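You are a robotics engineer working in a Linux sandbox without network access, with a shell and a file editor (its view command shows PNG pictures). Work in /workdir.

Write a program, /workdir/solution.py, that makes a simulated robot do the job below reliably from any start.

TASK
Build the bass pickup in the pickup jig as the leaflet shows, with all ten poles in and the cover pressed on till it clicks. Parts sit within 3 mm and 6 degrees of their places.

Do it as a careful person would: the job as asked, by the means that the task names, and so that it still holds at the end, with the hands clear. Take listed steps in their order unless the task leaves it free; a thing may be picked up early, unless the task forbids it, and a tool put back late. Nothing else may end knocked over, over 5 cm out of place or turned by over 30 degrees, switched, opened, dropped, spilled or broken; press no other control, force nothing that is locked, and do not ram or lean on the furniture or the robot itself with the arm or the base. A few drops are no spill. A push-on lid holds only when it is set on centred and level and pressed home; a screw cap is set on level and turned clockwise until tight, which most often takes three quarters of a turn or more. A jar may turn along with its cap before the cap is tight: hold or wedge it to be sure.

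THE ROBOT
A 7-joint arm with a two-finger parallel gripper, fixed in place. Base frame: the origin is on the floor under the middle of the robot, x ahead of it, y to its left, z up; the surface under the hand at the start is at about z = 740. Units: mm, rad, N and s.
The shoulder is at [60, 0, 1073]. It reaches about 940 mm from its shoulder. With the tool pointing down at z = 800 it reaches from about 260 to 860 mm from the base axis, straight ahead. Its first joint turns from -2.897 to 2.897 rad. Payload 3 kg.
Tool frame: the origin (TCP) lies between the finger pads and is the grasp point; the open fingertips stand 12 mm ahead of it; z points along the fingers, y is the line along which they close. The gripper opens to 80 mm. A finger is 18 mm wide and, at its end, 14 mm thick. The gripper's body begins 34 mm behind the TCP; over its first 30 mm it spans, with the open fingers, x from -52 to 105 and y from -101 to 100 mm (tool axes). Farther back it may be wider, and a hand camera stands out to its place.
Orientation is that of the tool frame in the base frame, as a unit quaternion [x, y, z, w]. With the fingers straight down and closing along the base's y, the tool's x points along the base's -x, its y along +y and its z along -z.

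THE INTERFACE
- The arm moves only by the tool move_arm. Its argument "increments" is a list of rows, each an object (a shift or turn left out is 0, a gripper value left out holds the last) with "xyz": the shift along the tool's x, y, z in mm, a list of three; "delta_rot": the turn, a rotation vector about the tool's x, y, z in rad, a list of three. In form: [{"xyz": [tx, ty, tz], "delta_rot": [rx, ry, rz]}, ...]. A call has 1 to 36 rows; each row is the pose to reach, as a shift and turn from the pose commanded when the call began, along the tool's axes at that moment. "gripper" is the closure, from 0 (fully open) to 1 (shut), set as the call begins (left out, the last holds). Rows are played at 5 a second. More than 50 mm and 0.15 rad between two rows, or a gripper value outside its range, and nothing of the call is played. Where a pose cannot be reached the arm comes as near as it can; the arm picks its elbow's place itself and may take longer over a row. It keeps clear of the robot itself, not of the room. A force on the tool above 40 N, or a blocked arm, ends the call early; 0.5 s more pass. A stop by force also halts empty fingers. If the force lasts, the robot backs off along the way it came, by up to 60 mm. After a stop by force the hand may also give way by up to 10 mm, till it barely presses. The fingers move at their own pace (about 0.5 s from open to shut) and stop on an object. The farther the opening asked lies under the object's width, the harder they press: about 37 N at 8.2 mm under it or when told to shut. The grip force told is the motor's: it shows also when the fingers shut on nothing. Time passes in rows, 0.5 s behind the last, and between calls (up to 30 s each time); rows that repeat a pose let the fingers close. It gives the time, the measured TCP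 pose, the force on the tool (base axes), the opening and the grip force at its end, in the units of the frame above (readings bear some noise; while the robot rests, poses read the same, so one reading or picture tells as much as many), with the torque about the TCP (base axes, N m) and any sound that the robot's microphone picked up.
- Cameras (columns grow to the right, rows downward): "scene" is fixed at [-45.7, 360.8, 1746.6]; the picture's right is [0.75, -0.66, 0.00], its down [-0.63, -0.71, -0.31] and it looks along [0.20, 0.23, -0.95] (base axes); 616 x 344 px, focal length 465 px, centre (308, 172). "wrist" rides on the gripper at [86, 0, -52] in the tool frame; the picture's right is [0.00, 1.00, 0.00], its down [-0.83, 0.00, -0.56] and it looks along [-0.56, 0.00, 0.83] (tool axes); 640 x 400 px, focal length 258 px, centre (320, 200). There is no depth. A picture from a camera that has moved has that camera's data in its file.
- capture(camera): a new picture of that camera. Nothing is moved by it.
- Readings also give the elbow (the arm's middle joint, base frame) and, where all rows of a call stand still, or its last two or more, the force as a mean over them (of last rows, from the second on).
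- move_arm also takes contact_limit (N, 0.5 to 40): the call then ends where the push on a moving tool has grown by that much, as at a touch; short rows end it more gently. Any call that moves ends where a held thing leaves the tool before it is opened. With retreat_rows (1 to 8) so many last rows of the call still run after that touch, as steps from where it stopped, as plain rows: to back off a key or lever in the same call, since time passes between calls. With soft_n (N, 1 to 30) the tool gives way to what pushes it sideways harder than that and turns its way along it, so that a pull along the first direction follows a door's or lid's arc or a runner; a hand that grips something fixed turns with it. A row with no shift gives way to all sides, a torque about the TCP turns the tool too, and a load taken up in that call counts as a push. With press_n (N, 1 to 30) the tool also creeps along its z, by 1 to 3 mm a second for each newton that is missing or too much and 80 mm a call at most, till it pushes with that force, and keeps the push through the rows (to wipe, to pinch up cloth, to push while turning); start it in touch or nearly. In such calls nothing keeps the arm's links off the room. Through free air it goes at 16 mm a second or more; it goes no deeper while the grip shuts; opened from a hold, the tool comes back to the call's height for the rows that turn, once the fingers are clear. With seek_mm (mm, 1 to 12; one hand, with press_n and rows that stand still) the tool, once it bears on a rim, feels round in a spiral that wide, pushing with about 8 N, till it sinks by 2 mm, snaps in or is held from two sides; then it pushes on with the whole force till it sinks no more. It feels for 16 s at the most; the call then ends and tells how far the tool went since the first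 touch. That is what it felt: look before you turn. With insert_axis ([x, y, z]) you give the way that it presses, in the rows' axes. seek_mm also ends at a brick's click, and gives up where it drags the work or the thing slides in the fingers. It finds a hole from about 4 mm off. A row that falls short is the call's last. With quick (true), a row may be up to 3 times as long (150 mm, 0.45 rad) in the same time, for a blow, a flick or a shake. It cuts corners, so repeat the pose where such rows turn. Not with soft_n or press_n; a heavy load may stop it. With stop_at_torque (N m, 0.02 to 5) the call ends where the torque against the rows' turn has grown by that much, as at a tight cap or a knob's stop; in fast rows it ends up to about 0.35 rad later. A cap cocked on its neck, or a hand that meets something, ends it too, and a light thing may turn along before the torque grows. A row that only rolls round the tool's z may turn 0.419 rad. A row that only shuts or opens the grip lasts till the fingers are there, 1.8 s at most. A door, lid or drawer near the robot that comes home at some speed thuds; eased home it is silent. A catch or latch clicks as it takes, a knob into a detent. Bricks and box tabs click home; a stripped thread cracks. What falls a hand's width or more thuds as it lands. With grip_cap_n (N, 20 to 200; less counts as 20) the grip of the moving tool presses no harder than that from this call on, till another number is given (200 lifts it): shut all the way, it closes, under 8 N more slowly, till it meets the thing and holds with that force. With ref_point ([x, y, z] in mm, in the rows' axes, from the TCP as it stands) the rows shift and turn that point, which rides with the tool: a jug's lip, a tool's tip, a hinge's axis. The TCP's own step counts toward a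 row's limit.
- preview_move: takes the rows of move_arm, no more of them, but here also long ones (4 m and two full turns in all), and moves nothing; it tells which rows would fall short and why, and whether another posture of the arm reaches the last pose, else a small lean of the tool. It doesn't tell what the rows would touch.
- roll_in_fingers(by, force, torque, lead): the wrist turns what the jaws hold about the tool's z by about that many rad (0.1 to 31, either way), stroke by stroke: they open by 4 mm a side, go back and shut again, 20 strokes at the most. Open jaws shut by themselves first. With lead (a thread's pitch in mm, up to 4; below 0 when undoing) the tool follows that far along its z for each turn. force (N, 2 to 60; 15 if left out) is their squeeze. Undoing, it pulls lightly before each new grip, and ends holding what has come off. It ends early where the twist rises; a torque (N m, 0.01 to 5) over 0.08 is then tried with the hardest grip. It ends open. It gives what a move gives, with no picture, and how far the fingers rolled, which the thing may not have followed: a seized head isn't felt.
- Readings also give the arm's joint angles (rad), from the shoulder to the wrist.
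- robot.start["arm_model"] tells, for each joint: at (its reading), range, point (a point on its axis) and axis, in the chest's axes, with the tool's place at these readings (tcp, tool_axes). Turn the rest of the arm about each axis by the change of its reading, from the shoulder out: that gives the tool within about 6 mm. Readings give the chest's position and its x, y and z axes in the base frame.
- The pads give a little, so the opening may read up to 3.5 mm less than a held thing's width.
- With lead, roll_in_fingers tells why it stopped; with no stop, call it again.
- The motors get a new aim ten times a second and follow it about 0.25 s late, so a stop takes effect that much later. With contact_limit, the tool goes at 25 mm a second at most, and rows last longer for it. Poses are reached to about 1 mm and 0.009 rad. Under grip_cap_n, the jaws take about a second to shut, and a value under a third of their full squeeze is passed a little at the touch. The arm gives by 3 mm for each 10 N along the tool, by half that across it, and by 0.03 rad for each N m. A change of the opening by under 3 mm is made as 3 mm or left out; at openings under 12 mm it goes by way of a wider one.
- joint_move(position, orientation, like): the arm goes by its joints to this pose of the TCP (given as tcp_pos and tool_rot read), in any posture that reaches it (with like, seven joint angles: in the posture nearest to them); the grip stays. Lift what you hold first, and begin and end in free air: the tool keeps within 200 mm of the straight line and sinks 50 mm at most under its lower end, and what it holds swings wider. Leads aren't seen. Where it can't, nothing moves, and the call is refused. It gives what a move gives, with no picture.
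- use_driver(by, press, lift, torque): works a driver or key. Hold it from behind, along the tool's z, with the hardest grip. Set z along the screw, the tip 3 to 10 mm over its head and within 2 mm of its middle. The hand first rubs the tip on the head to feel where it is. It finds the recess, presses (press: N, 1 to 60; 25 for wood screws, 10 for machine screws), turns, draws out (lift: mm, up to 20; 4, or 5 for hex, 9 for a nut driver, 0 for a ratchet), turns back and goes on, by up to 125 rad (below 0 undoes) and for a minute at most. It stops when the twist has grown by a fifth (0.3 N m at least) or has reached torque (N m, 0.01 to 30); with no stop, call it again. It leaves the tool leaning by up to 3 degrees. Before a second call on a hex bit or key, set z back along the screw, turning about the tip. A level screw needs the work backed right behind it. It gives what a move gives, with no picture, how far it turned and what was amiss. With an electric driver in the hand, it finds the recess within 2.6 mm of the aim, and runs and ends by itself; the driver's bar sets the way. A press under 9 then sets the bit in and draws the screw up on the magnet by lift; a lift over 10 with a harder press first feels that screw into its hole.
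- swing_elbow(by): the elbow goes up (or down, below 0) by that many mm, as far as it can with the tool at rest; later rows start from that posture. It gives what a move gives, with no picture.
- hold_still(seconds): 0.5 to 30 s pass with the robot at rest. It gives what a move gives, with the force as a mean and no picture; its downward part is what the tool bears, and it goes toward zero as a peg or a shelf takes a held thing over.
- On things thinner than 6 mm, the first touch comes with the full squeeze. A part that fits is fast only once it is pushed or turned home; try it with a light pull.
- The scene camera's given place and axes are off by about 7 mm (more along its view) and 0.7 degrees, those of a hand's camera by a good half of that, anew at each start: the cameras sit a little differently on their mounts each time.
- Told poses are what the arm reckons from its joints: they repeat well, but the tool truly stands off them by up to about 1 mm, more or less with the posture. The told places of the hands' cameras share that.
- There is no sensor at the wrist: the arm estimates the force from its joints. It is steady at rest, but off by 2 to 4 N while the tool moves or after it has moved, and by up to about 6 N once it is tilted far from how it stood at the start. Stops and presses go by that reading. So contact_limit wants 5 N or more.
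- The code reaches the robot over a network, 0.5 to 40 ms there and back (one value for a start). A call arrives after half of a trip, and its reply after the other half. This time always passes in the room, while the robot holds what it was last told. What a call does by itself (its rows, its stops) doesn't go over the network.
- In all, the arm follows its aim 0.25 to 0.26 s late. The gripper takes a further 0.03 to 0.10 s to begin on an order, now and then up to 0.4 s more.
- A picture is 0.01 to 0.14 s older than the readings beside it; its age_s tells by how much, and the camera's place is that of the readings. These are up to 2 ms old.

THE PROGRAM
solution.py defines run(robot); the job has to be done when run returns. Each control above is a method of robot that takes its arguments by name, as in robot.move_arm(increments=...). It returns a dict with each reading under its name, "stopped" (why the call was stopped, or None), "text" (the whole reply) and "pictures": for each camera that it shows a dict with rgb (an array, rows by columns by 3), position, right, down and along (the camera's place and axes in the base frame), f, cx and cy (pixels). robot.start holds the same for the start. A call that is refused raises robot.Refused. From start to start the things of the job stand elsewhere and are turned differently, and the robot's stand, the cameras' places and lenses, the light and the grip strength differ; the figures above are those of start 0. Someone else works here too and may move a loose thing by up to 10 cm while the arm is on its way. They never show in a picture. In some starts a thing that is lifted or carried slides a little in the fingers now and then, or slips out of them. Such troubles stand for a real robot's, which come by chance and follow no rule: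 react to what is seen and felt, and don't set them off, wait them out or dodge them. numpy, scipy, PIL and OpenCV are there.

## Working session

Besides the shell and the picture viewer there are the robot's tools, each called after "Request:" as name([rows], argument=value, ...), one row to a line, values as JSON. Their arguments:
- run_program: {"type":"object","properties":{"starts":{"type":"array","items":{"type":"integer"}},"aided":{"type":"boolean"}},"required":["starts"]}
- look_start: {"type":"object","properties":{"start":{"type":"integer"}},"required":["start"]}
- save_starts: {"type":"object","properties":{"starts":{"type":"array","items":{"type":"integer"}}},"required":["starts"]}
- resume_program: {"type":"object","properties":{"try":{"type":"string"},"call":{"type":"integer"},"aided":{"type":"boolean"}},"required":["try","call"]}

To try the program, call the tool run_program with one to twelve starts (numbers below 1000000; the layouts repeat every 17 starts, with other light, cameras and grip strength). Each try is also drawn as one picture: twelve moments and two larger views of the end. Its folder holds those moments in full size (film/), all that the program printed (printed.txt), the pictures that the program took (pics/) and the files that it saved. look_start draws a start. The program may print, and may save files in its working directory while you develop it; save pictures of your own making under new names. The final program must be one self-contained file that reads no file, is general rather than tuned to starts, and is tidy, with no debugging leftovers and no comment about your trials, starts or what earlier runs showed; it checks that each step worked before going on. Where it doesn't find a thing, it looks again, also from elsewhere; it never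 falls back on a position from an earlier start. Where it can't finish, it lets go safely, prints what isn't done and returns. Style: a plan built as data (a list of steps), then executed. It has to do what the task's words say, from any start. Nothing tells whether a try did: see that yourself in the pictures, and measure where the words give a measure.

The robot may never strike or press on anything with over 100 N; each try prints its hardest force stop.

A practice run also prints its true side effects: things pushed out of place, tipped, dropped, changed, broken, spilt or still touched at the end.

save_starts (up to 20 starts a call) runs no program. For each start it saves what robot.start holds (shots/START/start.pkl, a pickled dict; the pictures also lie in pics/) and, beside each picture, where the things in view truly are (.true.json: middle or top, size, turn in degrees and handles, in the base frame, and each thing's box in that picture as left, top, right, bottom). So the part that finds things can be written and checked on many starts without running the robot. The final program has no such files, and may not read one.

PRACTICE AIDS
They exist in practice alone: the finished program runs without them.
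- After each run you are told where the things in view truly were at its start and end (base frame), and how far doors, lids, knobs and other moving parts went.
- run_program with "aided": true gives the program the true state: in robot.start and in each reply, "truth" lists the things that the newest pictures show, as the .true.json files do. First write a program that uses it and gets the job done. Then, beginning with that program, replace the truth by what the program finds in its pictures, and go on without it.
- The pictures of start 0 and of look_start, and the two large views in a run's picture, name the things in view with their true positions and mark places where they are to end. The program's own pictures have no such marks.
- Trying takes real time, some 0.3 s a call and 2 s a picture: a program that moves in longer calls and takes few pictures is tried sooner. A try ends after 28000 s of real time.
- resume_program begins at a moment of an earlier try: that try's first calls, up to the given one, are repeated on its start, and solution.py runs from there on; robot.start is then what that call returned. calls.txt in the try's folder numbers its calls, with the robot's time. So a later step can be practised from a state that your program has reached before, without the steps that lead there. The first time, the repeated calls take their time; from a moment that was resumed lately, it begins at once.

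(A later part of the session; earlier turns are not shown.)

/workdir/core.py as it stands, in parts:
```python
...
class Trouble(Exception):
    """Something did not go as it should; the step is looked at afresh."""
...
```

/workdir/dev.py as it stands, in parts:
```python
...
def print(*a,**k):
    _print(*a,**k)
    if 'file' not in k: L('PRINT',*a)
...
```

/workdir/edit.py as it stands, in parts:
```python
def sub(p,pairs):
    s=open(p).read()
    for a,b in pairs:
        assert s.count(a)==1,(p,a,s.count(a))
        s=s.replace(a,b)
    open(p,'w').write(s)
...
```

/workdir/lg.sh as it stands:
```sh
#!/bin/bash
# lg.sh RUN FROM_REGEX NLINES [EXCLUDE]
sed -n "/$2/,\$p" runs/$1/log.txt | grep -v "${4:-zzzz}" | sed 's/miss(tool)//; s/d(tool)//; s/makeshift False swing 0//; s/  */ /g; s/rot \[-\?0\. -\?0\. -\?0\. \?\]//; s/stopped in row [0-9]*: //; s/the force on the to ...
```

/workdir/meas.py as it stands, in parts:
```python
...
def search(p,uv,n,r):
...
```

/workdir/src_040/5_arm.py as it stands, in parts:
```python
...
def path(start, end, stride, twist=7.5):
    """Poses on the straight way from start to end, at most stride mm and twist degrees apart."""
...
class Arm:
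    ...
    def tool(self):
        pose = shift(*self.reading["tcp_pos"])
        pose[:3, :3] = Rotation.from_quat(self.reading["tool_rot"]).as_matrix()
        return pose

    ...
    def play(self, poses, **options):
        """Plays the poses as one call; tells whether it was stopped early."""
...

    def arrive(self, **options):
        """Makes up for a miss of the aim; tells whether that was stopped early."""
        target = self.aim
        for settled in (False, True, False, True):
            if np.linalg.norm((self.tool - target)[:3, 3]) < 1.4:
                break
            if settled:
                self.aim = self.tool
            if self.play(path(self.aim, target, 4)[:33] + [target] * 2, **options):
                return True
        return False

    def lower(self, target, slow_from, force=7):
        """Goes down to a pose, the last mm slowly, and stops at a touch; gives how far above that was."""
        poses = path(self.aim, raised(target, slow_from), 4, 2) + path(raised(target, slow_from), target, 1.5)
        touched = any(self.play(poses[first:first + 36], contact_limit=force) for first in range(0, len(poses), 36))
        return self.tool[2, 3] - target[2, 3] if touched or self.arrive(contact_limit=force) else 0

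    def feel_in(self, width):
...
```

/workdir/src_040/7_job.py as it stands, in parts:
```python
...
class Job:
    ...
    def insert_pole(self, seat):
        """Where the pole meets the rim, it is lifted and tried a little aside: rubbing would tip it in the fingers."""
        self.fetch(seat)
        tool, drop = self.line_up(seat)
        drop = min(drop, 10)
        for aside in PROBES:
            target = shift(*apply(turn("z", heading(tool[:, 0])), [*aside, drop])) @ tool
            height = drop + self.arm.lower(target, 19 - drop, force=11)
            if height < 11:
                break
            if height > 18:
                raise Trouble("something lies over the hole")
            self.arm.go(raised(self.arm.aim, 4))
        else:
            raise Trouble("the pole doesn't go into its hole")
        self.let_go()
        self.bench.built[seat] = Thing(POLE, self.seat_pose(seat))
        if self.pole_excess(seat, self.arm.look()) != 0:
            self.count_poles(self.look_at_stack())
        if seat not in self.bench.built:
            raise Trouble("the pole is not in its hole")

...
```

```bash
cd /workdir; grep -n -i -E "force on the tool|above|blocked|stopped" runs/042_start111/log.txt | grep -v "changed by as much" | cut -c1-260; W=200 ./lg.sh 042_start111 "STEP press the cover" 30; echo; W=200 ./lg.sh 042_start101 "STEP press the cover" 20;  W=200 ./lg.sh 042_start549 "STEP press the cover" 20; W=200 ./lg.sh 042_start561 "STEP press the cover" 20
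```

```text
26:[ 104.1]    feel_in: [100.5 604.2 768.3] yaw180 p0.0 r-0.5 w48.3 F[ 0.3  1.3 -0.5] stopped in row 2: it sank and bears again, or is held from t ['the tool went since the first touch: [0.1, -1.3, -0.2]']
173:[ 355.7]    arrive: [ 98.6 593.  786.9] yaw42 p8.0 r-0.4 w8.0 F[-2.3 -0.6  1.2] stopped in row 3: the force on the tool passed its limit at  []
[470.0] STEP press the cover till it clicks [1.2 0.6 0.4 2. -0.3 0.6 0.2]
[470.0] choose press the cover: cost 0.2 [98.7 605.5 788.1] yaw179 p0.0 r0.0 open 38 
[477.5] <genexpr>: [98. 606. 789.3] yaw179 p-0.1 r-0.1 w37.1 F[0.4 0.8 0.6] touch []
[477.5] lower -> short 2.2 [-0.67 -0.52 -2.18] at [98. 606. 789.3] yaw179 p-0.1 r-0.1 Fz 0.6
[478.4] press_cover: [98.1 606. 789.2] yaw179 p-0.1 r-0.1 w37.1 F[0.4 0.9 2.4] []
[479.3] press_cover: [98.1 606.1 789.1] yaw179 p-0.1 r-0.1 w37.1 F[0.6 0.5 4.9] []
[480.2] press_cover: [98.1 606. 789. ] yaw179 p-0.1 r-0.2 w37.1 F[0.3 1.3 6.6] []
[481.1] press_cover: [98.1 606.3 788.9] yaw179 p-0.1 r-0.1 w37.1 F[0.6 -0.5 9.2] []
[482.0] press_cover: [98.2 606.3 788.8] yaw179 p-0.1 r-0.2 w37.1 F[0.4 0. 11. ] []
[482.9] press_cover: [98.2 606.1 789.1] yaw179 p-0.1 r-0.2 w37.1 F[0.4 -0.7 13. ] []
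[483.8] press_cover: [98.3 605.8 788.3] yaw179 p-0.1 r-0.1 w37.1 F[0.7 -3.9 13.7] ['heard: snap']
[485.5] STEP check the cover and clear the hand [0.9 0.7 0.6 2. -0.6 0.7 -1.2]
[493.0] confirm_part pic79 share 0.89 [-0.15 0.79 -0.27] rot [0. -1. -0.7] at [99.1 605. 759. ]
[493.0] confirm_part pic79 share 0.87 [-0.25 0.78 -0.12] rot [0. 0. -0.6] at [99.1 605. 758.8]
[494.3] PRINT The pickup is built and its cover has clicked.
[494.3] cpu 38.505480430999995 pictures 81 calls 183

[416.5] STEP press the cover till it clicks [0.9 0.6 0.4 1.9 -0.4 0.6 0. ]
[416.5] choose press the cover: cost 0.2 [200.4 605.8 789. ] yaw0 p0.0 r0.0 open 38 
[425.6] arrive: [200.3 606.4 790. ] yaw0 p0.0 r0.1 w38.0 F[-1.4 -1.2 6. ] []
[426.8] arrive: [200.4 606.2 789.9] yaw0 p0.0 r0.2 w38.0 F[-1.5 -0.3 8.9] []
[427.9] arrive: [200.4 606.2 789.9] yaw0 p0.0 r0.2 w38.0 F[-1.4 -0.4 8.9] []
[429.1] arrive: [200.1 606. 788.7] yaw0 p0.1 r-0.1 w38.0 F[-1.6 -1.4 11.1] ['heard: snap']
[429.1] lower -> short 0.0 [0.26 0.2 -0.71] at [200.1 606. 788.7] yaw0 p0.1 r-0.1 Fz 11.1
[431.7] arrive: [201. 605.1 814.9] yaw0 p0.1 r-0.5 w38.0 F[0.1 -0.4 -0.6] []
[433.1] arrive: [200.2 605.7 818.9] yaw1 p-0.1 r0.1 w38.0 F[-0.8 0. 1. ] []
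[433.1] STEP check the cover and clear the hand [1.2 0.6 0.1 1.9 -0.1 0.6 1.4]
[440.6] confirm_part pic77 share 0.97 [0.34 -0.46 0.13] rot [0.1 -1. 0.3] at [200.4 605. 759.7]
[440.6] confirm_part pic77 share 0.98 [0.31 -0.5 0.14] rot [0. 0. 0.3] at [200.5 605. 759.7]
[442.0] PRINT The pickup is built and its cover has clicked.
[442.0] cpu 20.861282804000002 pictures 79 calls 163
[475.6] STEP press the cover till it clicks [1.2 0.6 0.4 2. -0.4 0.6 0.3]
[475.6] choose press the cover: cost 0.2 [49.6 603.9 788.3] yaw180 p0.0 r0.0 open 38 
[484.5] arrive: [49.6 604.4 789.4] yaw180 p-0.2 r-0.0 w36.9 F[0.8 -0.2 4. ] []
[485.7] arrive: [49.5 604.2 789.3] yaw180 p0.1 r-0.1 w36.9 F[0.8 0.5 7.1] []
[486.8] arrive: [49.5 604.2 789.3] yaw180 p0.1 r-0.1 w36.9 F[0.8 0.2 7.1] []
[487.9] arrive: [49.5 604.3 789.1] yaw180 p0.1 r-0.2 w36.9 F[0.8 0. 10.9] []
[487.9] lower -> short 0.0 [-0.07 -0.4 -1.8 ] at [49.5 604.3 789.1] yaw180 p0.1 r-0.2 Fz 10.9
[488.9] press_cover: [49.9 604.1 788.1] yaw180 p0.1 r-0.1 w36.9 F[1.2 -1.5 11.6] ['heard: snap']
[491.8] arrive: [50. 603.2 814.1] yaw180 p0.2 r0.0 w36.9 F[1.4 0.3 -0.3] []
[493.1] arrive: [49.1 603.8 819. ] yaw180 p-0.2 r0.2 w36.9 F[0.6 -0.3 -0.1] []
[493.1] STEP check the cover and clear the hand [0.9 0.7 0.7 2. -0.7 0.7 -1.1]
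[500.4] confirm_part pic79 share 0.94 [0.87 0.18 0.09] rot [0. -0.4 -0.1] at [49.6 603.5 759.3]
[500.4] confirm_part pic79 share 0.93 [0.75 0.18 0.35] rot [0. 0. -0.] at [49.6 603.5 759. ]
[501.8] PRINT The pickup is built and its cover has clicked.
[501.8] cpu 24.211580124 pictures 81 calls 181
[443.6] STEP press the cover till it clicks [1.1 0.6 0.4 2. -0.4 0.6 0.2]
[443.6] choose press the cover: cost 0.2 [99.5 604.2 789. ] yaw180 p0.0 r0.0 open 38 
[452.4] arrive: [99.9 604.5 789.8] yaw180 p0.1 r0.1 w37.1 F[-0.1 -1.2 5. ] []
[453.5] arrive: [99.7 604.4 789.7] yaw180 p0.0 r-0.1 w37.1 F[0.2 -0.7 7.5] []
[454.6] arrive: [99.6 604.4 789.7] yaw180 p0.0 r-0.1 w37.1 F[0. -0.8 7.5] []
[455.7] arrive: [99.5 604.6 789.6] yaw180 p-0.1 r-0.1 w37.1 F[0.5 -1.6 11.5] []
[455.7] lower -> short 0.0 [-0.05 -0.42 -1.6 ] at [99.5 604.6 789.6] yaw180 p-0.1 r-0.1 Fz 11.5
[456.6] press_cover: [99.4 604.8 789.5] yaw180 p-0.1 r-0.1 w37.1 F[0.7 -2.5 13.8] []
[457.5] press_cover: [99.5 605. 789.4] yaw180 p0.0 r-0.2 w37.1 F[-0.4 -2. 15.5] []
[458.4] press_cover: [99.5 604.7 788.5] yaw180 p-0.1 r-0.1 w37.1 F[1.5 -3.4 15.7] ['heard: snap']
[461.2] arrive: [98.9 603.3 814.8] yaw180 p0.1 r0.0 w37.1 F[0.4 0.4 -0.2] []
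[462.5] arrive: [99.3 604.6 819.7] yaw180 p0.1 r0.0 w37.1 F[0.3 -0.1 -0.5] []
[462.5] STEP check the cover and clear the hand [0.8 0.7 0.7 2. -0.7 0.7 -1.2]
[469.9] confirm_part pic78 share 0.92 [-0.06 0.35 0.01] rot [0.2 -0.3 -0. ] at [99.7 604.6 759.7]
[469.9] confirm_part pic78 share 0.91 [0.01 0.33 0. ]  at [99.7 604.5 759.7]
[471.2] PRINT The pickup is built and its cover has clicked.
[471.2] cpu 23.139128262 pictures 80 calls 164
```

```bash
cd /workdir; sed -n 160,185p runs/042_start111/log.txt | cut -c1-220; grep -h -B3 -A2 "passed its limit" runs/0[23]*/log.txt | cut -c1-200 | head -80
```

```text
[ 338.3]    look_again pic59 share 0.98 d(tool) [-1.02  0.55  0.14] at [369.9 721.4 749.3] tilt 0
[ 342.4]    lower -> short 0.0 miss(tool) [-0.19  0.47 -0.48] at [368.4 720.7 764.5] yaw42 p8.2 r-0.2 Fz 0.5
[ 344.5]    grip: [368.4 720.8 764.7] yaw42 p8.2 r-0.2 w8.2 F[1.1 0.5 1. ]  []
[ 344.5]    sight_in_hand pic60 share 0.68 d(tool) [-0.   -0.06 -0.11] rot [-0.1 -0.  -0. ] at [369.6 721.7 749.4]
[ 344.5]    sight_in_hand pic60 share 0.29 d(tool) [-0.   -0.08 -0.03] rot [-0. -0.  0.] at [369.6 721.7 747.3]
[ 344.5]    sight_in_hand pic60 share 0.38 d(tool) [-0.06 -0.1  -0.44] rot [-0.1 -0.  -0. ] at [369.6 721.7 745.8]
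[ 344.5]    sight_in_hand pic60 share 0.31 d(tool) [-0.17 -0.1  -1.16] rot [-0.1 -0.1  0. ] at [369.6 721.7 744.5]
[ 345.9]   choose fit the pole: cost 0.8 [ 98.2 592.5 783.7] yaw42 p8.0 r-0.0 open 15 makeshift False swing 0 strain 0.0
[ 350.2]    sight_in_hand pic61 share 0.97 d(tool) [-0.04  0.11  0.1 ] rot [ 0.2 -0.   0. ] at [ 99.4 594.5 798.1]
[ 350.2]    follow_slide grip [ 0.68  0.   15.44] 
[ 350.2]    look_at_holes pic61 share 0.84 d(tool) [-0.09  0.65  0.01] rot [0.  0.  0.4] at [ 99.5 605.3 739.3]
[ 350.2]   lined up [ 98.4 593.  783.7] yaw42 p8.0 r-0.0 drop 4.0 grip [ 0.68  0.   15.44]
[ 354.7]    arrive: [ 98.  593.4 791.6] yaw42 p7.9 r0.3 w8.2 F[ 1.8 -1.6  6.6]  []
[ 355.7]    arrive: [ 98.6 593.  786.9] yaw42 p8.0 r-0.4 w8.0 F[-2.3 -0.6  1.2] stopped in row 3: the force on the tool passed its limit at  []
[ 355.7]    lower -> short -0.8 miss(tool) [ 0.02 -0.14  0.81] at [ 98.6 593.  786.9] yaw42 p8.0 r-0.4 Fz 1.2
[ 358.5] STEP put in pole 9 [ 1.4  0.5  0.1  2.1 -0.3  0.5  1. ]
[ 358.5]   choose take the pole: cost 3.0 [  3.7 611.2 764.1] yaw180 p0.0 r0.0 open 20 makeshift False swing 0 strain 0.0
[ 366.9]    look_again pic63 share 0.71 d(tool) [ 0.43  0.34 -0.  ] at [  9.3 610.9 749.3] tilt 0
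[ 371.0]    lower -> short 0.0 miss(tool) [-0.54  0.38  0.42] at [  3.6 610.5 763.7] yaw180 p0.1 r-0.2 Fz 1.0
[ 373.1]    grip: [  3.8 610.7 763.8] yaw180 p-0.0 r0.1 w8.3 F[1.2 0.5 0.9]  []
[ 373.1]    sight_in_hand pic64 share 0.41 d(tool) [ 0.02 -0.03  0.02] rot [-0.   0.4  0. ] at [  9.3 610.7 749.3]
[ 373.1]    sight_in_hand pic64 share 0.41 d(tool) [-0.01 -0.03 -1.96] rot [-0.   0.3 -0. ] at [  9.3 610.7 749.3]
[ 373.1]    sight_in_hand pic64 share 0.19 d(tool) [0.03 0.02 1.34] rot [-0. -0. -0.] at [  9.4 610.7 744. ]
[ 373.1]    sight_in_hand pic64 share 0.16 d(tool) [-0.01 -0.01 -0.03] rot [ 0.  0. -0.] at [  9.3 610.7 743.3]
[ 374.4]   choose fit the pole: cost 1.1 [111.5 594.1 782.8] yaw180 p0.0 r0.0 open 15 makeshift False swing 0 strain 0.0
[ 377.3]    sight_in_hand pic65 share 0.80 d(tool) [-0.06 -0.03 -0.2 ] rot [ 0.   0.2 -0. ] at [117.1 594.4 798.3]
[1032.6]    look_again pic193 share 0.87 d(tool) [0.35 0.29 0.17] at [190.4 605.6 744.6] tilt 90
[1032.6]   choose take the pole: cost 20.6 [200.  606.4 757.7] yaw173 p12.0 r9.8 open 26 makeshift True swing 0 strain 0.0
[1043.6]    lower -> short 0.0 miss(tool) [-0.06  0.05  0.13] at [199.9 606.3 758.3] yaw173 p11.9 r9.8 Fz -0.8
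[1044.4]    play2: [200.5 606.9 759. ] yaw173 p11.9 r9.7 w9.9 F[2.4 1.5 2.5] stopped in row 1: the force on the tool passed its limit at  []
[1044.4] PRINT put in pole 10: the fingers closed to 9.9 mm instead of 20.0
[1055.1]    look_at_holes pic194 share 0.88 d(tool) [-0.19  0.71 -0.09] rot [0.  0.  0.3] at [ 99.1 605.3 739.9]
```

```bash
cd /workdir; grep -l "passed its limit" runs/*/log.txt | tr '\n' ' '; echo; cat > t20.py <<'E'
import re,glob,collections,numpy as np
rows=[]
for f in sorted(glob.glob('runs/0[234]*/log.txt')):
    Ls=open(f).read().split('\n'); step=''; ctx=''
    for i,l in enumerate(Ls):
        if 'STEP' in l: step=l
        if 'choose ' in l: ctx=re.search('choose (.*?):',l).group(1)
        if 'lower ->' in l:
            j=i-1; arr=[]
            while ' arrive:' in Ls[j]: arr.insert(0,Ls[j]); j-=1
            t=float(l[1:l.index(']')])
            arr=[a for a in arr if t-float(a[1:a.index(']')])<5]
            touched='changed by as much' in Ls[i-1]
            short=float(re.search(r'short (\S+)',l).group(1)); Fz=float(re.search(r'Fz (\S+)',l).group(1))
            fz=[float(re.search(r'F\[(.*?)\]',a).group(1).split()[2]) for a in arr]
            z=[float(re.search(r'arrive: \[(.*?)\]',a).group(1).split()[2]) for a in arr]
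            rows.append((f[5:-8],t,ctx,short,Fz,touched,fz,z))
print(len(rows))
for ctx in sorted({r[2] for r in rows}):
    R=[r for r in rows if r[2]==ctx]; free=[r[4] for r in R if not r[6] and not r[5]]
    print(ctx,len(R),'arrive',sum(bool(r[6]) for r in R),'touched',sum(r[5] for r in R),'Fz free pct',np.percentile(free,[0,5,50,95,99,100]).round(1) if free else '')
for r in rows:
    if r[6] and r[2] in('take the pole','take the coil','take the cover','take the baseplate','fit the pole','fit the baseplate','fit the coil'): print(r[0],r[1],r[2],'short',r[3],'F',r[6],'z',r[7],'T'*r[5])
E
python3 t20.py | cut -c1-170 | head -150
```

```text
runs/015_start11/log.txt runs/015_start4/log.txt runs/017_start24/log.txt runs/018_start42/log.txt runs/021_start60/log.txt runs/042_start111/log.txt 
1024
fit the baseplate 29 arrive 6 touched 16 Fz free pct [2.5 2.8 3.2 6.9 7.1 7.1]
fit the coil 59 arrive 14 touched 28 Fz free pct [ 1.   1.7  4.2 13.7 13.9 14. ]
fit the cover 26 arrive 5 touched 18 Fz free pct [ 4.4  5.3 11.  11.3 11.3 11.3]
fit the pole 306 arrive 3 touched 37 Fz free pct [-1.8 -0.7  1.   2.8  3.4  4. ]
press the cover 26 arrive 9 touched 12 Fz free pct [11.1 11.4 12.6 13.4 13.4 13.4]
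put the baseplate down 5 arrive 0 touched 0 Fz free pct [-0.2  0.4  3.6  5.   5.2  5.3]
put the coil down 13 arrive 1 touched 3 Fz free pct [0.5 0.5 2.8 7.1 8.9 9.3]
put the cover down 4 arrive 0 touched 2 Fz free pct [0.3 0.5 2.6 4.6 4.8 4.8]
put the pole down 12 arrive 2 touched 5 Fz free pct [ 4.   4.2 11.4 12.7 12.8 12.8]
roll the coil over 2 arrive 1 touched 0 Fz free pct [2.2 2.2 2.2 2.2 2.2 2.2]
stand the pole up 27 arrive 1 touched 16 Fz free pct [ 2.9  3.8  8.2 16.8 17.4 17.6]
take the baseplate 46 arrive 0 touched 0 Fz free pct [-0.1  0.   1.1  2.3  2.7  3. ]
take the coil 83 arrive 1 touched 0 Fz free pct [-0.7 -0.2  1.2  2.4  4.1  8. ]
take the cover 38 arrive 0 touched 0 Fz free pct [-0.8 -0.4  1.   3.6  3.8  3.8]
take the pole 348 arrive 0 touched 0 Fz free pct [-2.  -0.7  1.1  2.7  3.2  5.2]
027_start63 151.5 fit the baseplate short 1.3 F [4.8, 7.4, 6.9, 1.6] z [768.7, 768.6, 768.6, 768.5] T
027_start64 113.2 fit the coil short 0.0 F [2.5, 5.2, 5.5, 8.4] z [775.7, 775.7, 775.7, 775.7] 
027_start65 114.3 fit the coil short 0.0 F [4.0, 8.5, 7.7, 11.6] z [776.3, 776.2, 776.2, 776.3] 
027_start66 79.9 fit the baseplate short 1.8 F [7.0, 0.8] z [768.3, 768.3] T
027_start66 145.2 fit the coil short 0.0 F [5.3, 7.6, 7.7, 11.8] z [784.4, 784.4, 784.4, 784.3] 
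027_start67 139.2 fit the coil short 0.0 F [0.1, 4.8] z [784.6, 784.4] 
027_start68 113.0 fit the coil short 0.0 F [2.5, 7.8, 6.8, 11.4] z [776.3, 776.3, 776.3, 776.2] 
027_start68 152.1 fit the coil short 0.0 F [4.8, 10.0, 9.9, 13.6] z [785.8, 785.6, 785.6, 784.4] 
027_start69 114.5 fit the coil short 0.0 F [4.0, 9.2, 9.1, 11.1] z [776.8, 776.8, 776.8, 776.8] 
027_start70 79.5 fit the baseplate short 1.4 F [3.9, -0.1] z [768.5, 768.5] T
027_start70 139.7 fit the coil short 0.0 F [1.5] z [784.7] 
027_start70 234.0 fit the pole short 0.0 F [2.6, 6.4, 6.4, 9.6] z [790.2, 790.2, 790.2, 790.0] 
027_start71 82.2 fit the baseplate short 0.0 F [4.4, 7.6, 7.3, 9.5] z [770.9, 771.1, 771.2, 771.1] 
027_start71 147.7 fit the coil short 0.0 F [4.1, 8.2, 8.1, 9.9] z [784.1, 784.0, 784.0, 784.0] 
027_start72 82.3 fit the baseplate short 2.1 F [2.5, 1.2] z [768.6, 768.7] T
027_start72 114.0 fit the coil short 1.9 F [4.1, 0.3] z [775.9, 775.7] T
027_start74 456.9 fit the pole short 0.0 F [9.5, 16.2, 16.2, 23.0] z [791.3, 791.4, 791.4, 791.3] 
042_start101 81.6 fit the baseplate short 1.4 F [3.2, 1.2] z [768.5, 768.5] T
042_start101 114.5 fit the coil short 0.0 F [5.2, 8.1, 8.9, 9.9] z [775.6, 775.5, 775.5, 775.5] 
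042_start111 136.8 fit the coil short 0.0 F [3.3, 6.1, 5.9, 9.2] z [776.1, 776.2, 776.2, 776.1] 
042_start111 169.2 fit the coil short 0.0 F [2.7] z [784.0] 
042_start111 355.7 fit the pole short -0.8 F [6.6, 1.2] z [791.6, 786.9] 
042_start549 128.9 fit the coil short 0.0 F [2.1, 5.2, 5.2, 9.2] z [775.6, 775.6, 775.6, 775.5] 
042_start549 155.1 take the coil short 0.0 F [1.2, 3.3] z [762.8, 762.7] 
```

```bash
cd /workdir; for r in 015_start11 015_start4 017_start24 018_start42; do echo == $r; grep -B4 -A1 "passed its limit" runs/$r/log.txt | cut -c1-190 | head -14; done; echo; grep -n -B6 -A3 "^\[ 155.1\]" runs/042_start549/log.txt | cut -c1-190; sed -i "s#runs/0\[234\]\*#runs/0[01]*#" t20.py; python3 t20.py 2>&1 | grep -E "take|fit the pole" | cut -c1-170 | head -40
```

```text
== 015_start11
[ 753.5]    follow_slide grip [-0.17  0.14 15.88] truth-est (tool) [-0.42 -0.43 -0.67]
[ 753.5]   lined up [615.9 299.5 773.7] yaw90 p-0.0 r-0.8 drop 0.0 grip [-0.17  0.14 15.88]
[ 755.2]    lower: [618.1 298.5 789.2] yaw90 p0.1 r-0.2 w21.3 F[ 0.8 -0.2 -3.4] stopped in row 5: the force on the tool changed by as much a []
[ 755.2]    lower -> short 17.5 miss(tool) [  0.98  -2.43 -17.45] at [618.1 298.5 789.2] yaw90 p0.1 r-0.2 Fz -3.4
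[ 762.3]    feel_in: [615.1 301.5 789.3] yaw90 p0.1 r-0.2 w21.3 F[ 1.2  0.1 -1.9] stopped in row 2: the force on the tool passed its limit at  ['the tool went since the first touch: [-2.6, 2
[ 770.6]    confirm_part pic104 share 0.32 d(tool) [-0.31  1.05 -1.89] rot [-0.6  0.2 -0.1] at [616.1 300.7 759.8]
--
[1248.4]    sight_in_hand pic166 share 0.74 d(tool) [ 0.01  0.17 -3.4 ] rot [-0.6  7.3  0.1] at [617.2 299.1 784.8]
[1248.4]    sight_in_hand pic166 share 0.28 d(tool) [ 5.24 -0.   -4.71] rot [ 0.7 -2.1  0.4] at [617.4 293.8 786.2]
[1248.4]    follow_slide grip [-0.6   0.05 15.55] truth-est (tool) [-0.61  0.42 -0.86]
[1248.4]   lined up [615.9 299.2 773.4] yaw90 p-0.5 r-0.3 drop 0.0 grip [-0.6   0.05 15.55]
[1249.9]    lower: [617.8 298.5 789. ] yaw90 p-0.3 r-0.3 w21.3 F[ 0.7  0.6 -5.4] stopped in row 5: the force on the tool passed its limit at  []
[1249.9]    lower -> short 17.6 miss(tool) [  0.82  -1.96 -17.58] at [617.8 298.5 789. ] yaw90 p-0.3 r-0.3 Fz -5.4
== 015_start4
[ 438.8]    follow_slide grip [ 0.33 -0.04 15.88] truth-est (tool) [-1.3   0.39  0.42]
[ 438.8]   lined up [149.4 617.2 774.3] yaw180 p-0.3 r0.0 drop 0.0 grip [ 0.33 -0.04 15.88]
[ 440.5]    lower: [150.  618.6 789.7] yaw179 p-0.3 r-0.3 w21.3 F[ 1.5 -0.5  2.5] stopped in row 5: the force on the tool changed by as much a []
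[ 440.5]    lower -> short 17.4 miss(tool) [  0.68  -1.39 -17.35] at [150.  618.6 789.7] yaw179 p-0.3 r-0.3 Fz 2.5
[ 450.7]    feel_in: [147.  621.  789.7] yaw180 p-0.1 r0.2 w21.3 F[-0.1 -0.9  2.7] stopped in row 2: the force on the tool passed its limit at  ['the tool went since the first touch: [-2.8, 
[ 459.1]    confirm_part pic62 share 0.52 d(tool) [ 1.92  0.29 -0.18] rot [-0.9 -0.2  0.1] at [149.5 615.3 758.5]
== 017_start24
[ 294.4] STEP put in pole 8 [ 0.8  0.5 -0.1  2.1 -0.1  0.5  1. ]
[ 294.4]   choose take the pole: cost 0.1 [646.7 168.6 765.1] yaw42 p0.0 r0.0 open 20 makeshift False swing 0 strain 0.0
[ 297.8]    look_again pic56 share 0.75 d(tool) [ 0.15 -0.9   0.  ] at [647.2 167.8 750.3] tilt 0
[ 301.9]    lower -> short 0.0 miss(tool) [-0.71 -0.15 -0.8 ] at [647.8 168.2 765.9] yaw42 p-0.1 r-0.1 Fz -1.3
[ 303.1]    grip: [647.7 168.3 766.2] yaw42 p-0.1 r0.0 w8.1 F[ 0.4  1.5 -0.7] stopped in row 2: the force on the tool passed its limit at  []
[ 303.1]    sight_in_hand pic57 share 0.62 d(tool) [ 0.02  0.03 -0.25] rot [0.1 0.2 0. ] at [647.2 167.8 750.5]
== 018_start42
[  96.1]    sight_in_hand pic16 share 0.99 d(tool) [0.14 0.02 0.02] rot [0.1 0.  0. ] at [605.8 -99.6 786.2]
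[  96.1]    follow_slide grip [ 0.15  0.   13.77] truth-est (tool) [ 0.48  0.9  -3.88]
[  96.1]   lined up [605.6 -99.2 769.4] yaw90 p0.0 r0.0 drop 0.0 grip [ 0.15  0.   13.77]
[  99.2]    lower -> short 0.0 miss(tool) [ 0.45  0.17 -1.28] at [605.4 -99.7 768.7] yaw90 p0.2 r-0.0 Fz 2.9
[ 100.1]    release: [605.2 -99.7 768.7] yaw90 p0.2 r0.0 w55.5 F[-0.4 -0.8 -0.1] stopped in row 1: the force on the tool passed its limit at  []
[ 108.9]    confirm_part pic17 share 0.98 d(tool) [ 0.64  0.07 -0.88] rot [-1.4 -0.   0.2] at [605.3 -99.3 756.7]

40-[ 142.2]    confirm_part pic23 share 0.95 d(tool) [-0.71 -0.24 -0.9 ] rot [1.9 0.  0.1] at [ 50.1 616.6 759. ]
41-[ 142.2]    confirm_part pic23 share 0.97 d(tool) [-0.49 -0.22 -0.22] rot [0.  0.  0.1] at [ 50.1 616.2 758.5]
42-[ 142.2] STEP set coil 2 on its pins [ 1.3  0.5  0.3  2.  -0.3  0.5  0.2]
43-[ 142.2]   choose take the coil: cost 10.2 [-147.8  780.3  761.4] yaw168 p16.0 r-17.3 open 36 makeshift True swing 0 strain 0.0
44-[ 148.6]    look_again pic25 share 0.97 d(tool) [-0.68  1.26 -0.04] at [-151.3  783.5  739.3] tilt 0
45-[ 153.9]    arrive: [-148.6  779.6  762.8] yaw169 p15.9 r-17.2 w35.7 F[2.4 0.  1.2]  []
46:[ 155.1]    arrive: [-148.4  779.5  762.7] yaw168 p15.9 r-17.2 w35.4 F[3.3 0.6 3.3]  []
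47:[ 155.1]    lower -> short 0.0 miss(tool) [-0.08 -0.7  -1.18] at [-148.4  779.5  762.7] yaw168 p15.9 r-17.2 Fz 3.3
48-[ 157.2]    grip: [-149.1  778.9  761.6] yaw168 p15.9 r-17.1 w22.5 F[ 2.1 -0.6  3. ]  []
49-[ 158.6]   choose put the coil down: cost 1.8 [-165.4  723.   763.2] yaw195 p16.0 r-17.2 open 34 makeshift False swing 0 strain 0.0
50-[ 162.5]    arrive: [-166.2  722.6  786.8] yaw195 p15.8 r-17.4 w22.5 F[ 0.9 -0.1 -0.5]  []
fit the pole 240 arrive 1 touched 42 Fz free pct [-2.8 -2.   0.8  2.8  3.7  4.6]
take the baseplate 43 arrive 0 touched 2 Fz free pct [-2.2 -1.7  0.8  3.4  3.7  3.8]
take the coil 101 arrive 0 touched 1 Fz free pct [-4.  -2.2  0.9  3.4  4.6  5. ]
take the cover 29 arrive 1 touched 0 Fz free pct [-2.9 -1.1  1.   2.6  4.3  4.9]
take the pole 252 arrive 0 touched 5 Fz free pct [-4.4 -1.8  0.8  2.7  3.4  4.1]
016_start0 327.8 fit the pole short 0.0 F [5.3, 6.9, 6.8, 7.9] z [792.0, 792.0, 792.0, 792.0] 
016_start0 419.2 take the cover short 0.0 F [3.2, 6.2, 6.2, 8.9] z [763.1, 763.0, 763.0, 763.1] 
```

```bash
cd /workdir; grep -c PROUD runs/0[234]*/log.txt | grep -v ":0"; grep -h PROUD runs/0[234]*/log.txt | head -20; python3 - <<'E'
import glob,re,collections
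c=collections.Counter()
for f in glob.glob('runs/0[234]*/log.txt'):
    step=''
    for l in open(f):
        if 'STEP' in l: step=l
        if 'lined up' in l and 'pole' in step: c[float(re.search(r'drop (\S+)',l).group(1))]+=1
print(sorted(c.items()))
E
```

```text
runs/020_start55/log.txt:1
runs/021_start60/log.txt:1
runs/021_start61/log.txt:1
runs/027_start66/log.txt:1
runs/027_start74/log.txt:1
[ 323.6]   PROUD None -35.0 11.25 pic 58
[ 654.3]   PROUD None -35.0 -11.25 pic 125
[ 626.3]   PROUD 3 0.0 -11.25 pic 109
[ 181.8]   PROUD None -35.0 11.25 pic 33
[ 294.1]   PROUD None -35.0 -11.25 pic 55
[(2.0, 1), (2.5, 17), (3.0, 106), (3.5, 75), (4.0, 16), (4.5, 9), (5.0, 7), (5.5, 6), (6.0, 3), (6.5, 9), (7.0, 3), (7.5, 1), (8.0, 7), (8.5, 9), (9.0, 3)]
```

```bash
cd /workdir; python3 - <<'E'
from edit import sub
sub('src/5_arm.py',[
('''    def arrive(self, **options):
        """Makes up for a miss of the aim; tells whether that was stopped early."""
''','''    def arrive(self):
        """Makes up for a miss of the aim in free air."""
'''),
('''            if self.play(path(self.aim, target, 4)[:33] + [target] * 2, **options):
                return True
        return False
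''','''            if self.play(path(self.aim, target, 4)[:33] + [target] * 2):
                raise Trouble(f"the arm was stopped ({self.reading['stopped']})")
'''),
('''        """Goes down to a pose, the last mm slowly, and stops at a touch; gives how far above that was."""
''','''        """Goes down to a pose, the last mm slowly, and stops at a touch; gives by how much it fell short."""
'''),
('''        return self.tool[2, 3] - target[2, 3] if touched or self.arrive(contact_limit=force) else 0
''','''        short = self.tool[2, 3] - target[2, 3]
        return short if touched or short > 1.4 else 0
'''),
])
sub('src/7_job.py',[('drop = min(drop, 10)','drop = min(drop + 1.5, 10)')])
E
grep -n "arrive" src/*.py; sed -n 108,145p src/5_arm.py; ./build.sh dev.py
```

```text
src/5_arm.py:129:        self.arrive()
src/5_arm.py:133:    def arrive(self):
        stopped, text = bool(self.reading["stopped"]), self.reading["text"]
        self.clicked |= bool(re.search("heard:.*(snap|click)", text))
        if "now the measured one" in text or "press_n" in options:
            self.aim = self.tool
        elif stopped or "out of reach" in text:
            self.aim = min(poses, key=lambda pose: np.abs((pose - self.tool) * [300, 300, 300, 1]).sum()).copy()
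            self.aim[:3, 3] = self.tool[:3, 3]
        else:
            self.aim = poses[-1].copy()
        if self.opening < self.held_width - 4.5:
            self.held_width = 0
            raise Trouble("the part slipped out of the fingers")
        return stopped

    def go(self, *waypoints, stride=35, opening=None):
        """Goes through free air from pose to pose and comes to rest at the last."""
        poses = [pose for a, b in zip((self.aim, *waypoints), waypoints) for pose in path(a, b, stride) + [b]]
        options = {} if opening is None else {"gripper": 1 - opening / 80}
        for first in range(0, len(poses), 36):
            if self.play(poses[first:first + 36], **options):
                raise Trouble(f"the arm was stopped ({self.reading['stopped']})")
        self.arrive()
        miss = inv(self.aim) @ self.tool
        self.aim = self.aim @ nudge(np.r_[miss[:3, 3], Rotation.from_matrix(miss[:3, :3]).as_rotvec(True)] * 0.3)

    def arrive(self):
        """Makes up for a miss of the aim in free air."""
        target = self.aim
        for settled in (False, True, False, True):
            if np.linalg.norm((self.tool - target)[:3, 3]) < 1.4:
                break
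            if settled:
                self.aim = self.tool
            if self.play(path(self.aim, target, 4)[:33] + [target] * 2):
                raise Trouble(f"the arm was stopped ({self.reading['stopped']})")

    def lower(self, target, slow_from, force=7):
        """Goes down to a pose, the last mm slowly, and stops at a touch; gives by how much it fell short."""
```

```bash
cd /workdir; python3 - <<'E'
from edit import sub
sub('src/5_arm.py',[
('''    def go(self, *waypoints, stride=35, opening=None):
''','''    def glide(self, poses, **options):
        """Plays poses along which nothing should be in the way."""
        for first in range(0, len(poses), 36):
            if self.play(poses[first:first + 36], **options):
                raise Trouble(f"the arm was stopped ({self.reading['stopped']})")

    def go(self, *waypoints, stride=35, opening=None):
'''),
('''        options = {} if opening is None else {"gripper": 1 - opening / 80}
        for first in range(0, len(poses), 36):
            if self.play(poses[first:first + 36], **options):
                raise Trouble(f"the arm was stopped ({self.reading['stopped']})")
        self.arrive()
''','''        self.glide(poses, **({} if opening is None else {"gripper": 1 - opening / 80}))
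        self.arrive()
'''),
('''            if self.play(path(self.aim, target, 4)[:33] + [target] * 2):
                raise Trouble(f"the arm was stopped ({self.reading['stopped']})")
''','''            self.glide(path(self.aim, target, 4)[:33] + [target] * 2)
'''),
])
E
sed -n 120,155p src/5_arm.py; ./build.sh dev.py; python3 -c "import ast;ast.parse(open('solution.py').read())"
```

```text
        return stopped

    def glide(self, poses, **options):
        """Plays poses along which nothing should be in the way."""
        for first in range(0, len(poses), 36):
            if self.play(poses[first:first + 36], **options):
                raise Trouble(f"the arm was stopped ({self.reading['stopped']})")

    def go(self, *waypoints, stride=35, opening=None):
        """Goes through free air from pose to pose and comes to rest at the last."""
        poses = [pose for a, b in zip((self.aim, *waypoints), waypoints) for pose in path(a, b, stride) + [b]]
        self.glide(poses, **({} if opening is None else {"gripper": 1 - opening / 80}))
        self.arrive()
        miss = inv(self.aim) @ self.tool
        self.aim = self.aim @ nudge(np.r_[miss[:3, 3], Rotation.from_matrix(miss[:3, :3]).as_rotvec(True)] * 0.3)

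    def arrive(self):
        """Makes up for a miss of the aim in free air."""
        target = self.aim
        for settled in (False, True, False, True):
            if np.linalg.norm((self.tool - target)[:3, 3]) < 1.4:
                break
            if settled:
                self.aim = self.tool
            self.glide(path(self.aim, target, 4)[:33] + [target] * 2)

    def lower(self, target, slow_from, force=7):
        """Goes down to a pose, the last mm slowly, and stops at a touch; gives by how much it fell short."""
        poses = path(self.aim, raised(target, slow_from), 4, 2) + path(raised(target, slow_from), target, 1.5)
        touched = any(self.play(poses[first:first + 36], contact_limit=force) for first in range(0, len(poses), 36))
        short = self.tool[2, 3] - target[2, 3]
        return short if touched or short > 1.4 else 0

    def feel_in(self, width):
        """Feels round on a rim till the held thing sinks in."""
        down = self.aim[:3, :3].T @ [0, 0, -1]
```

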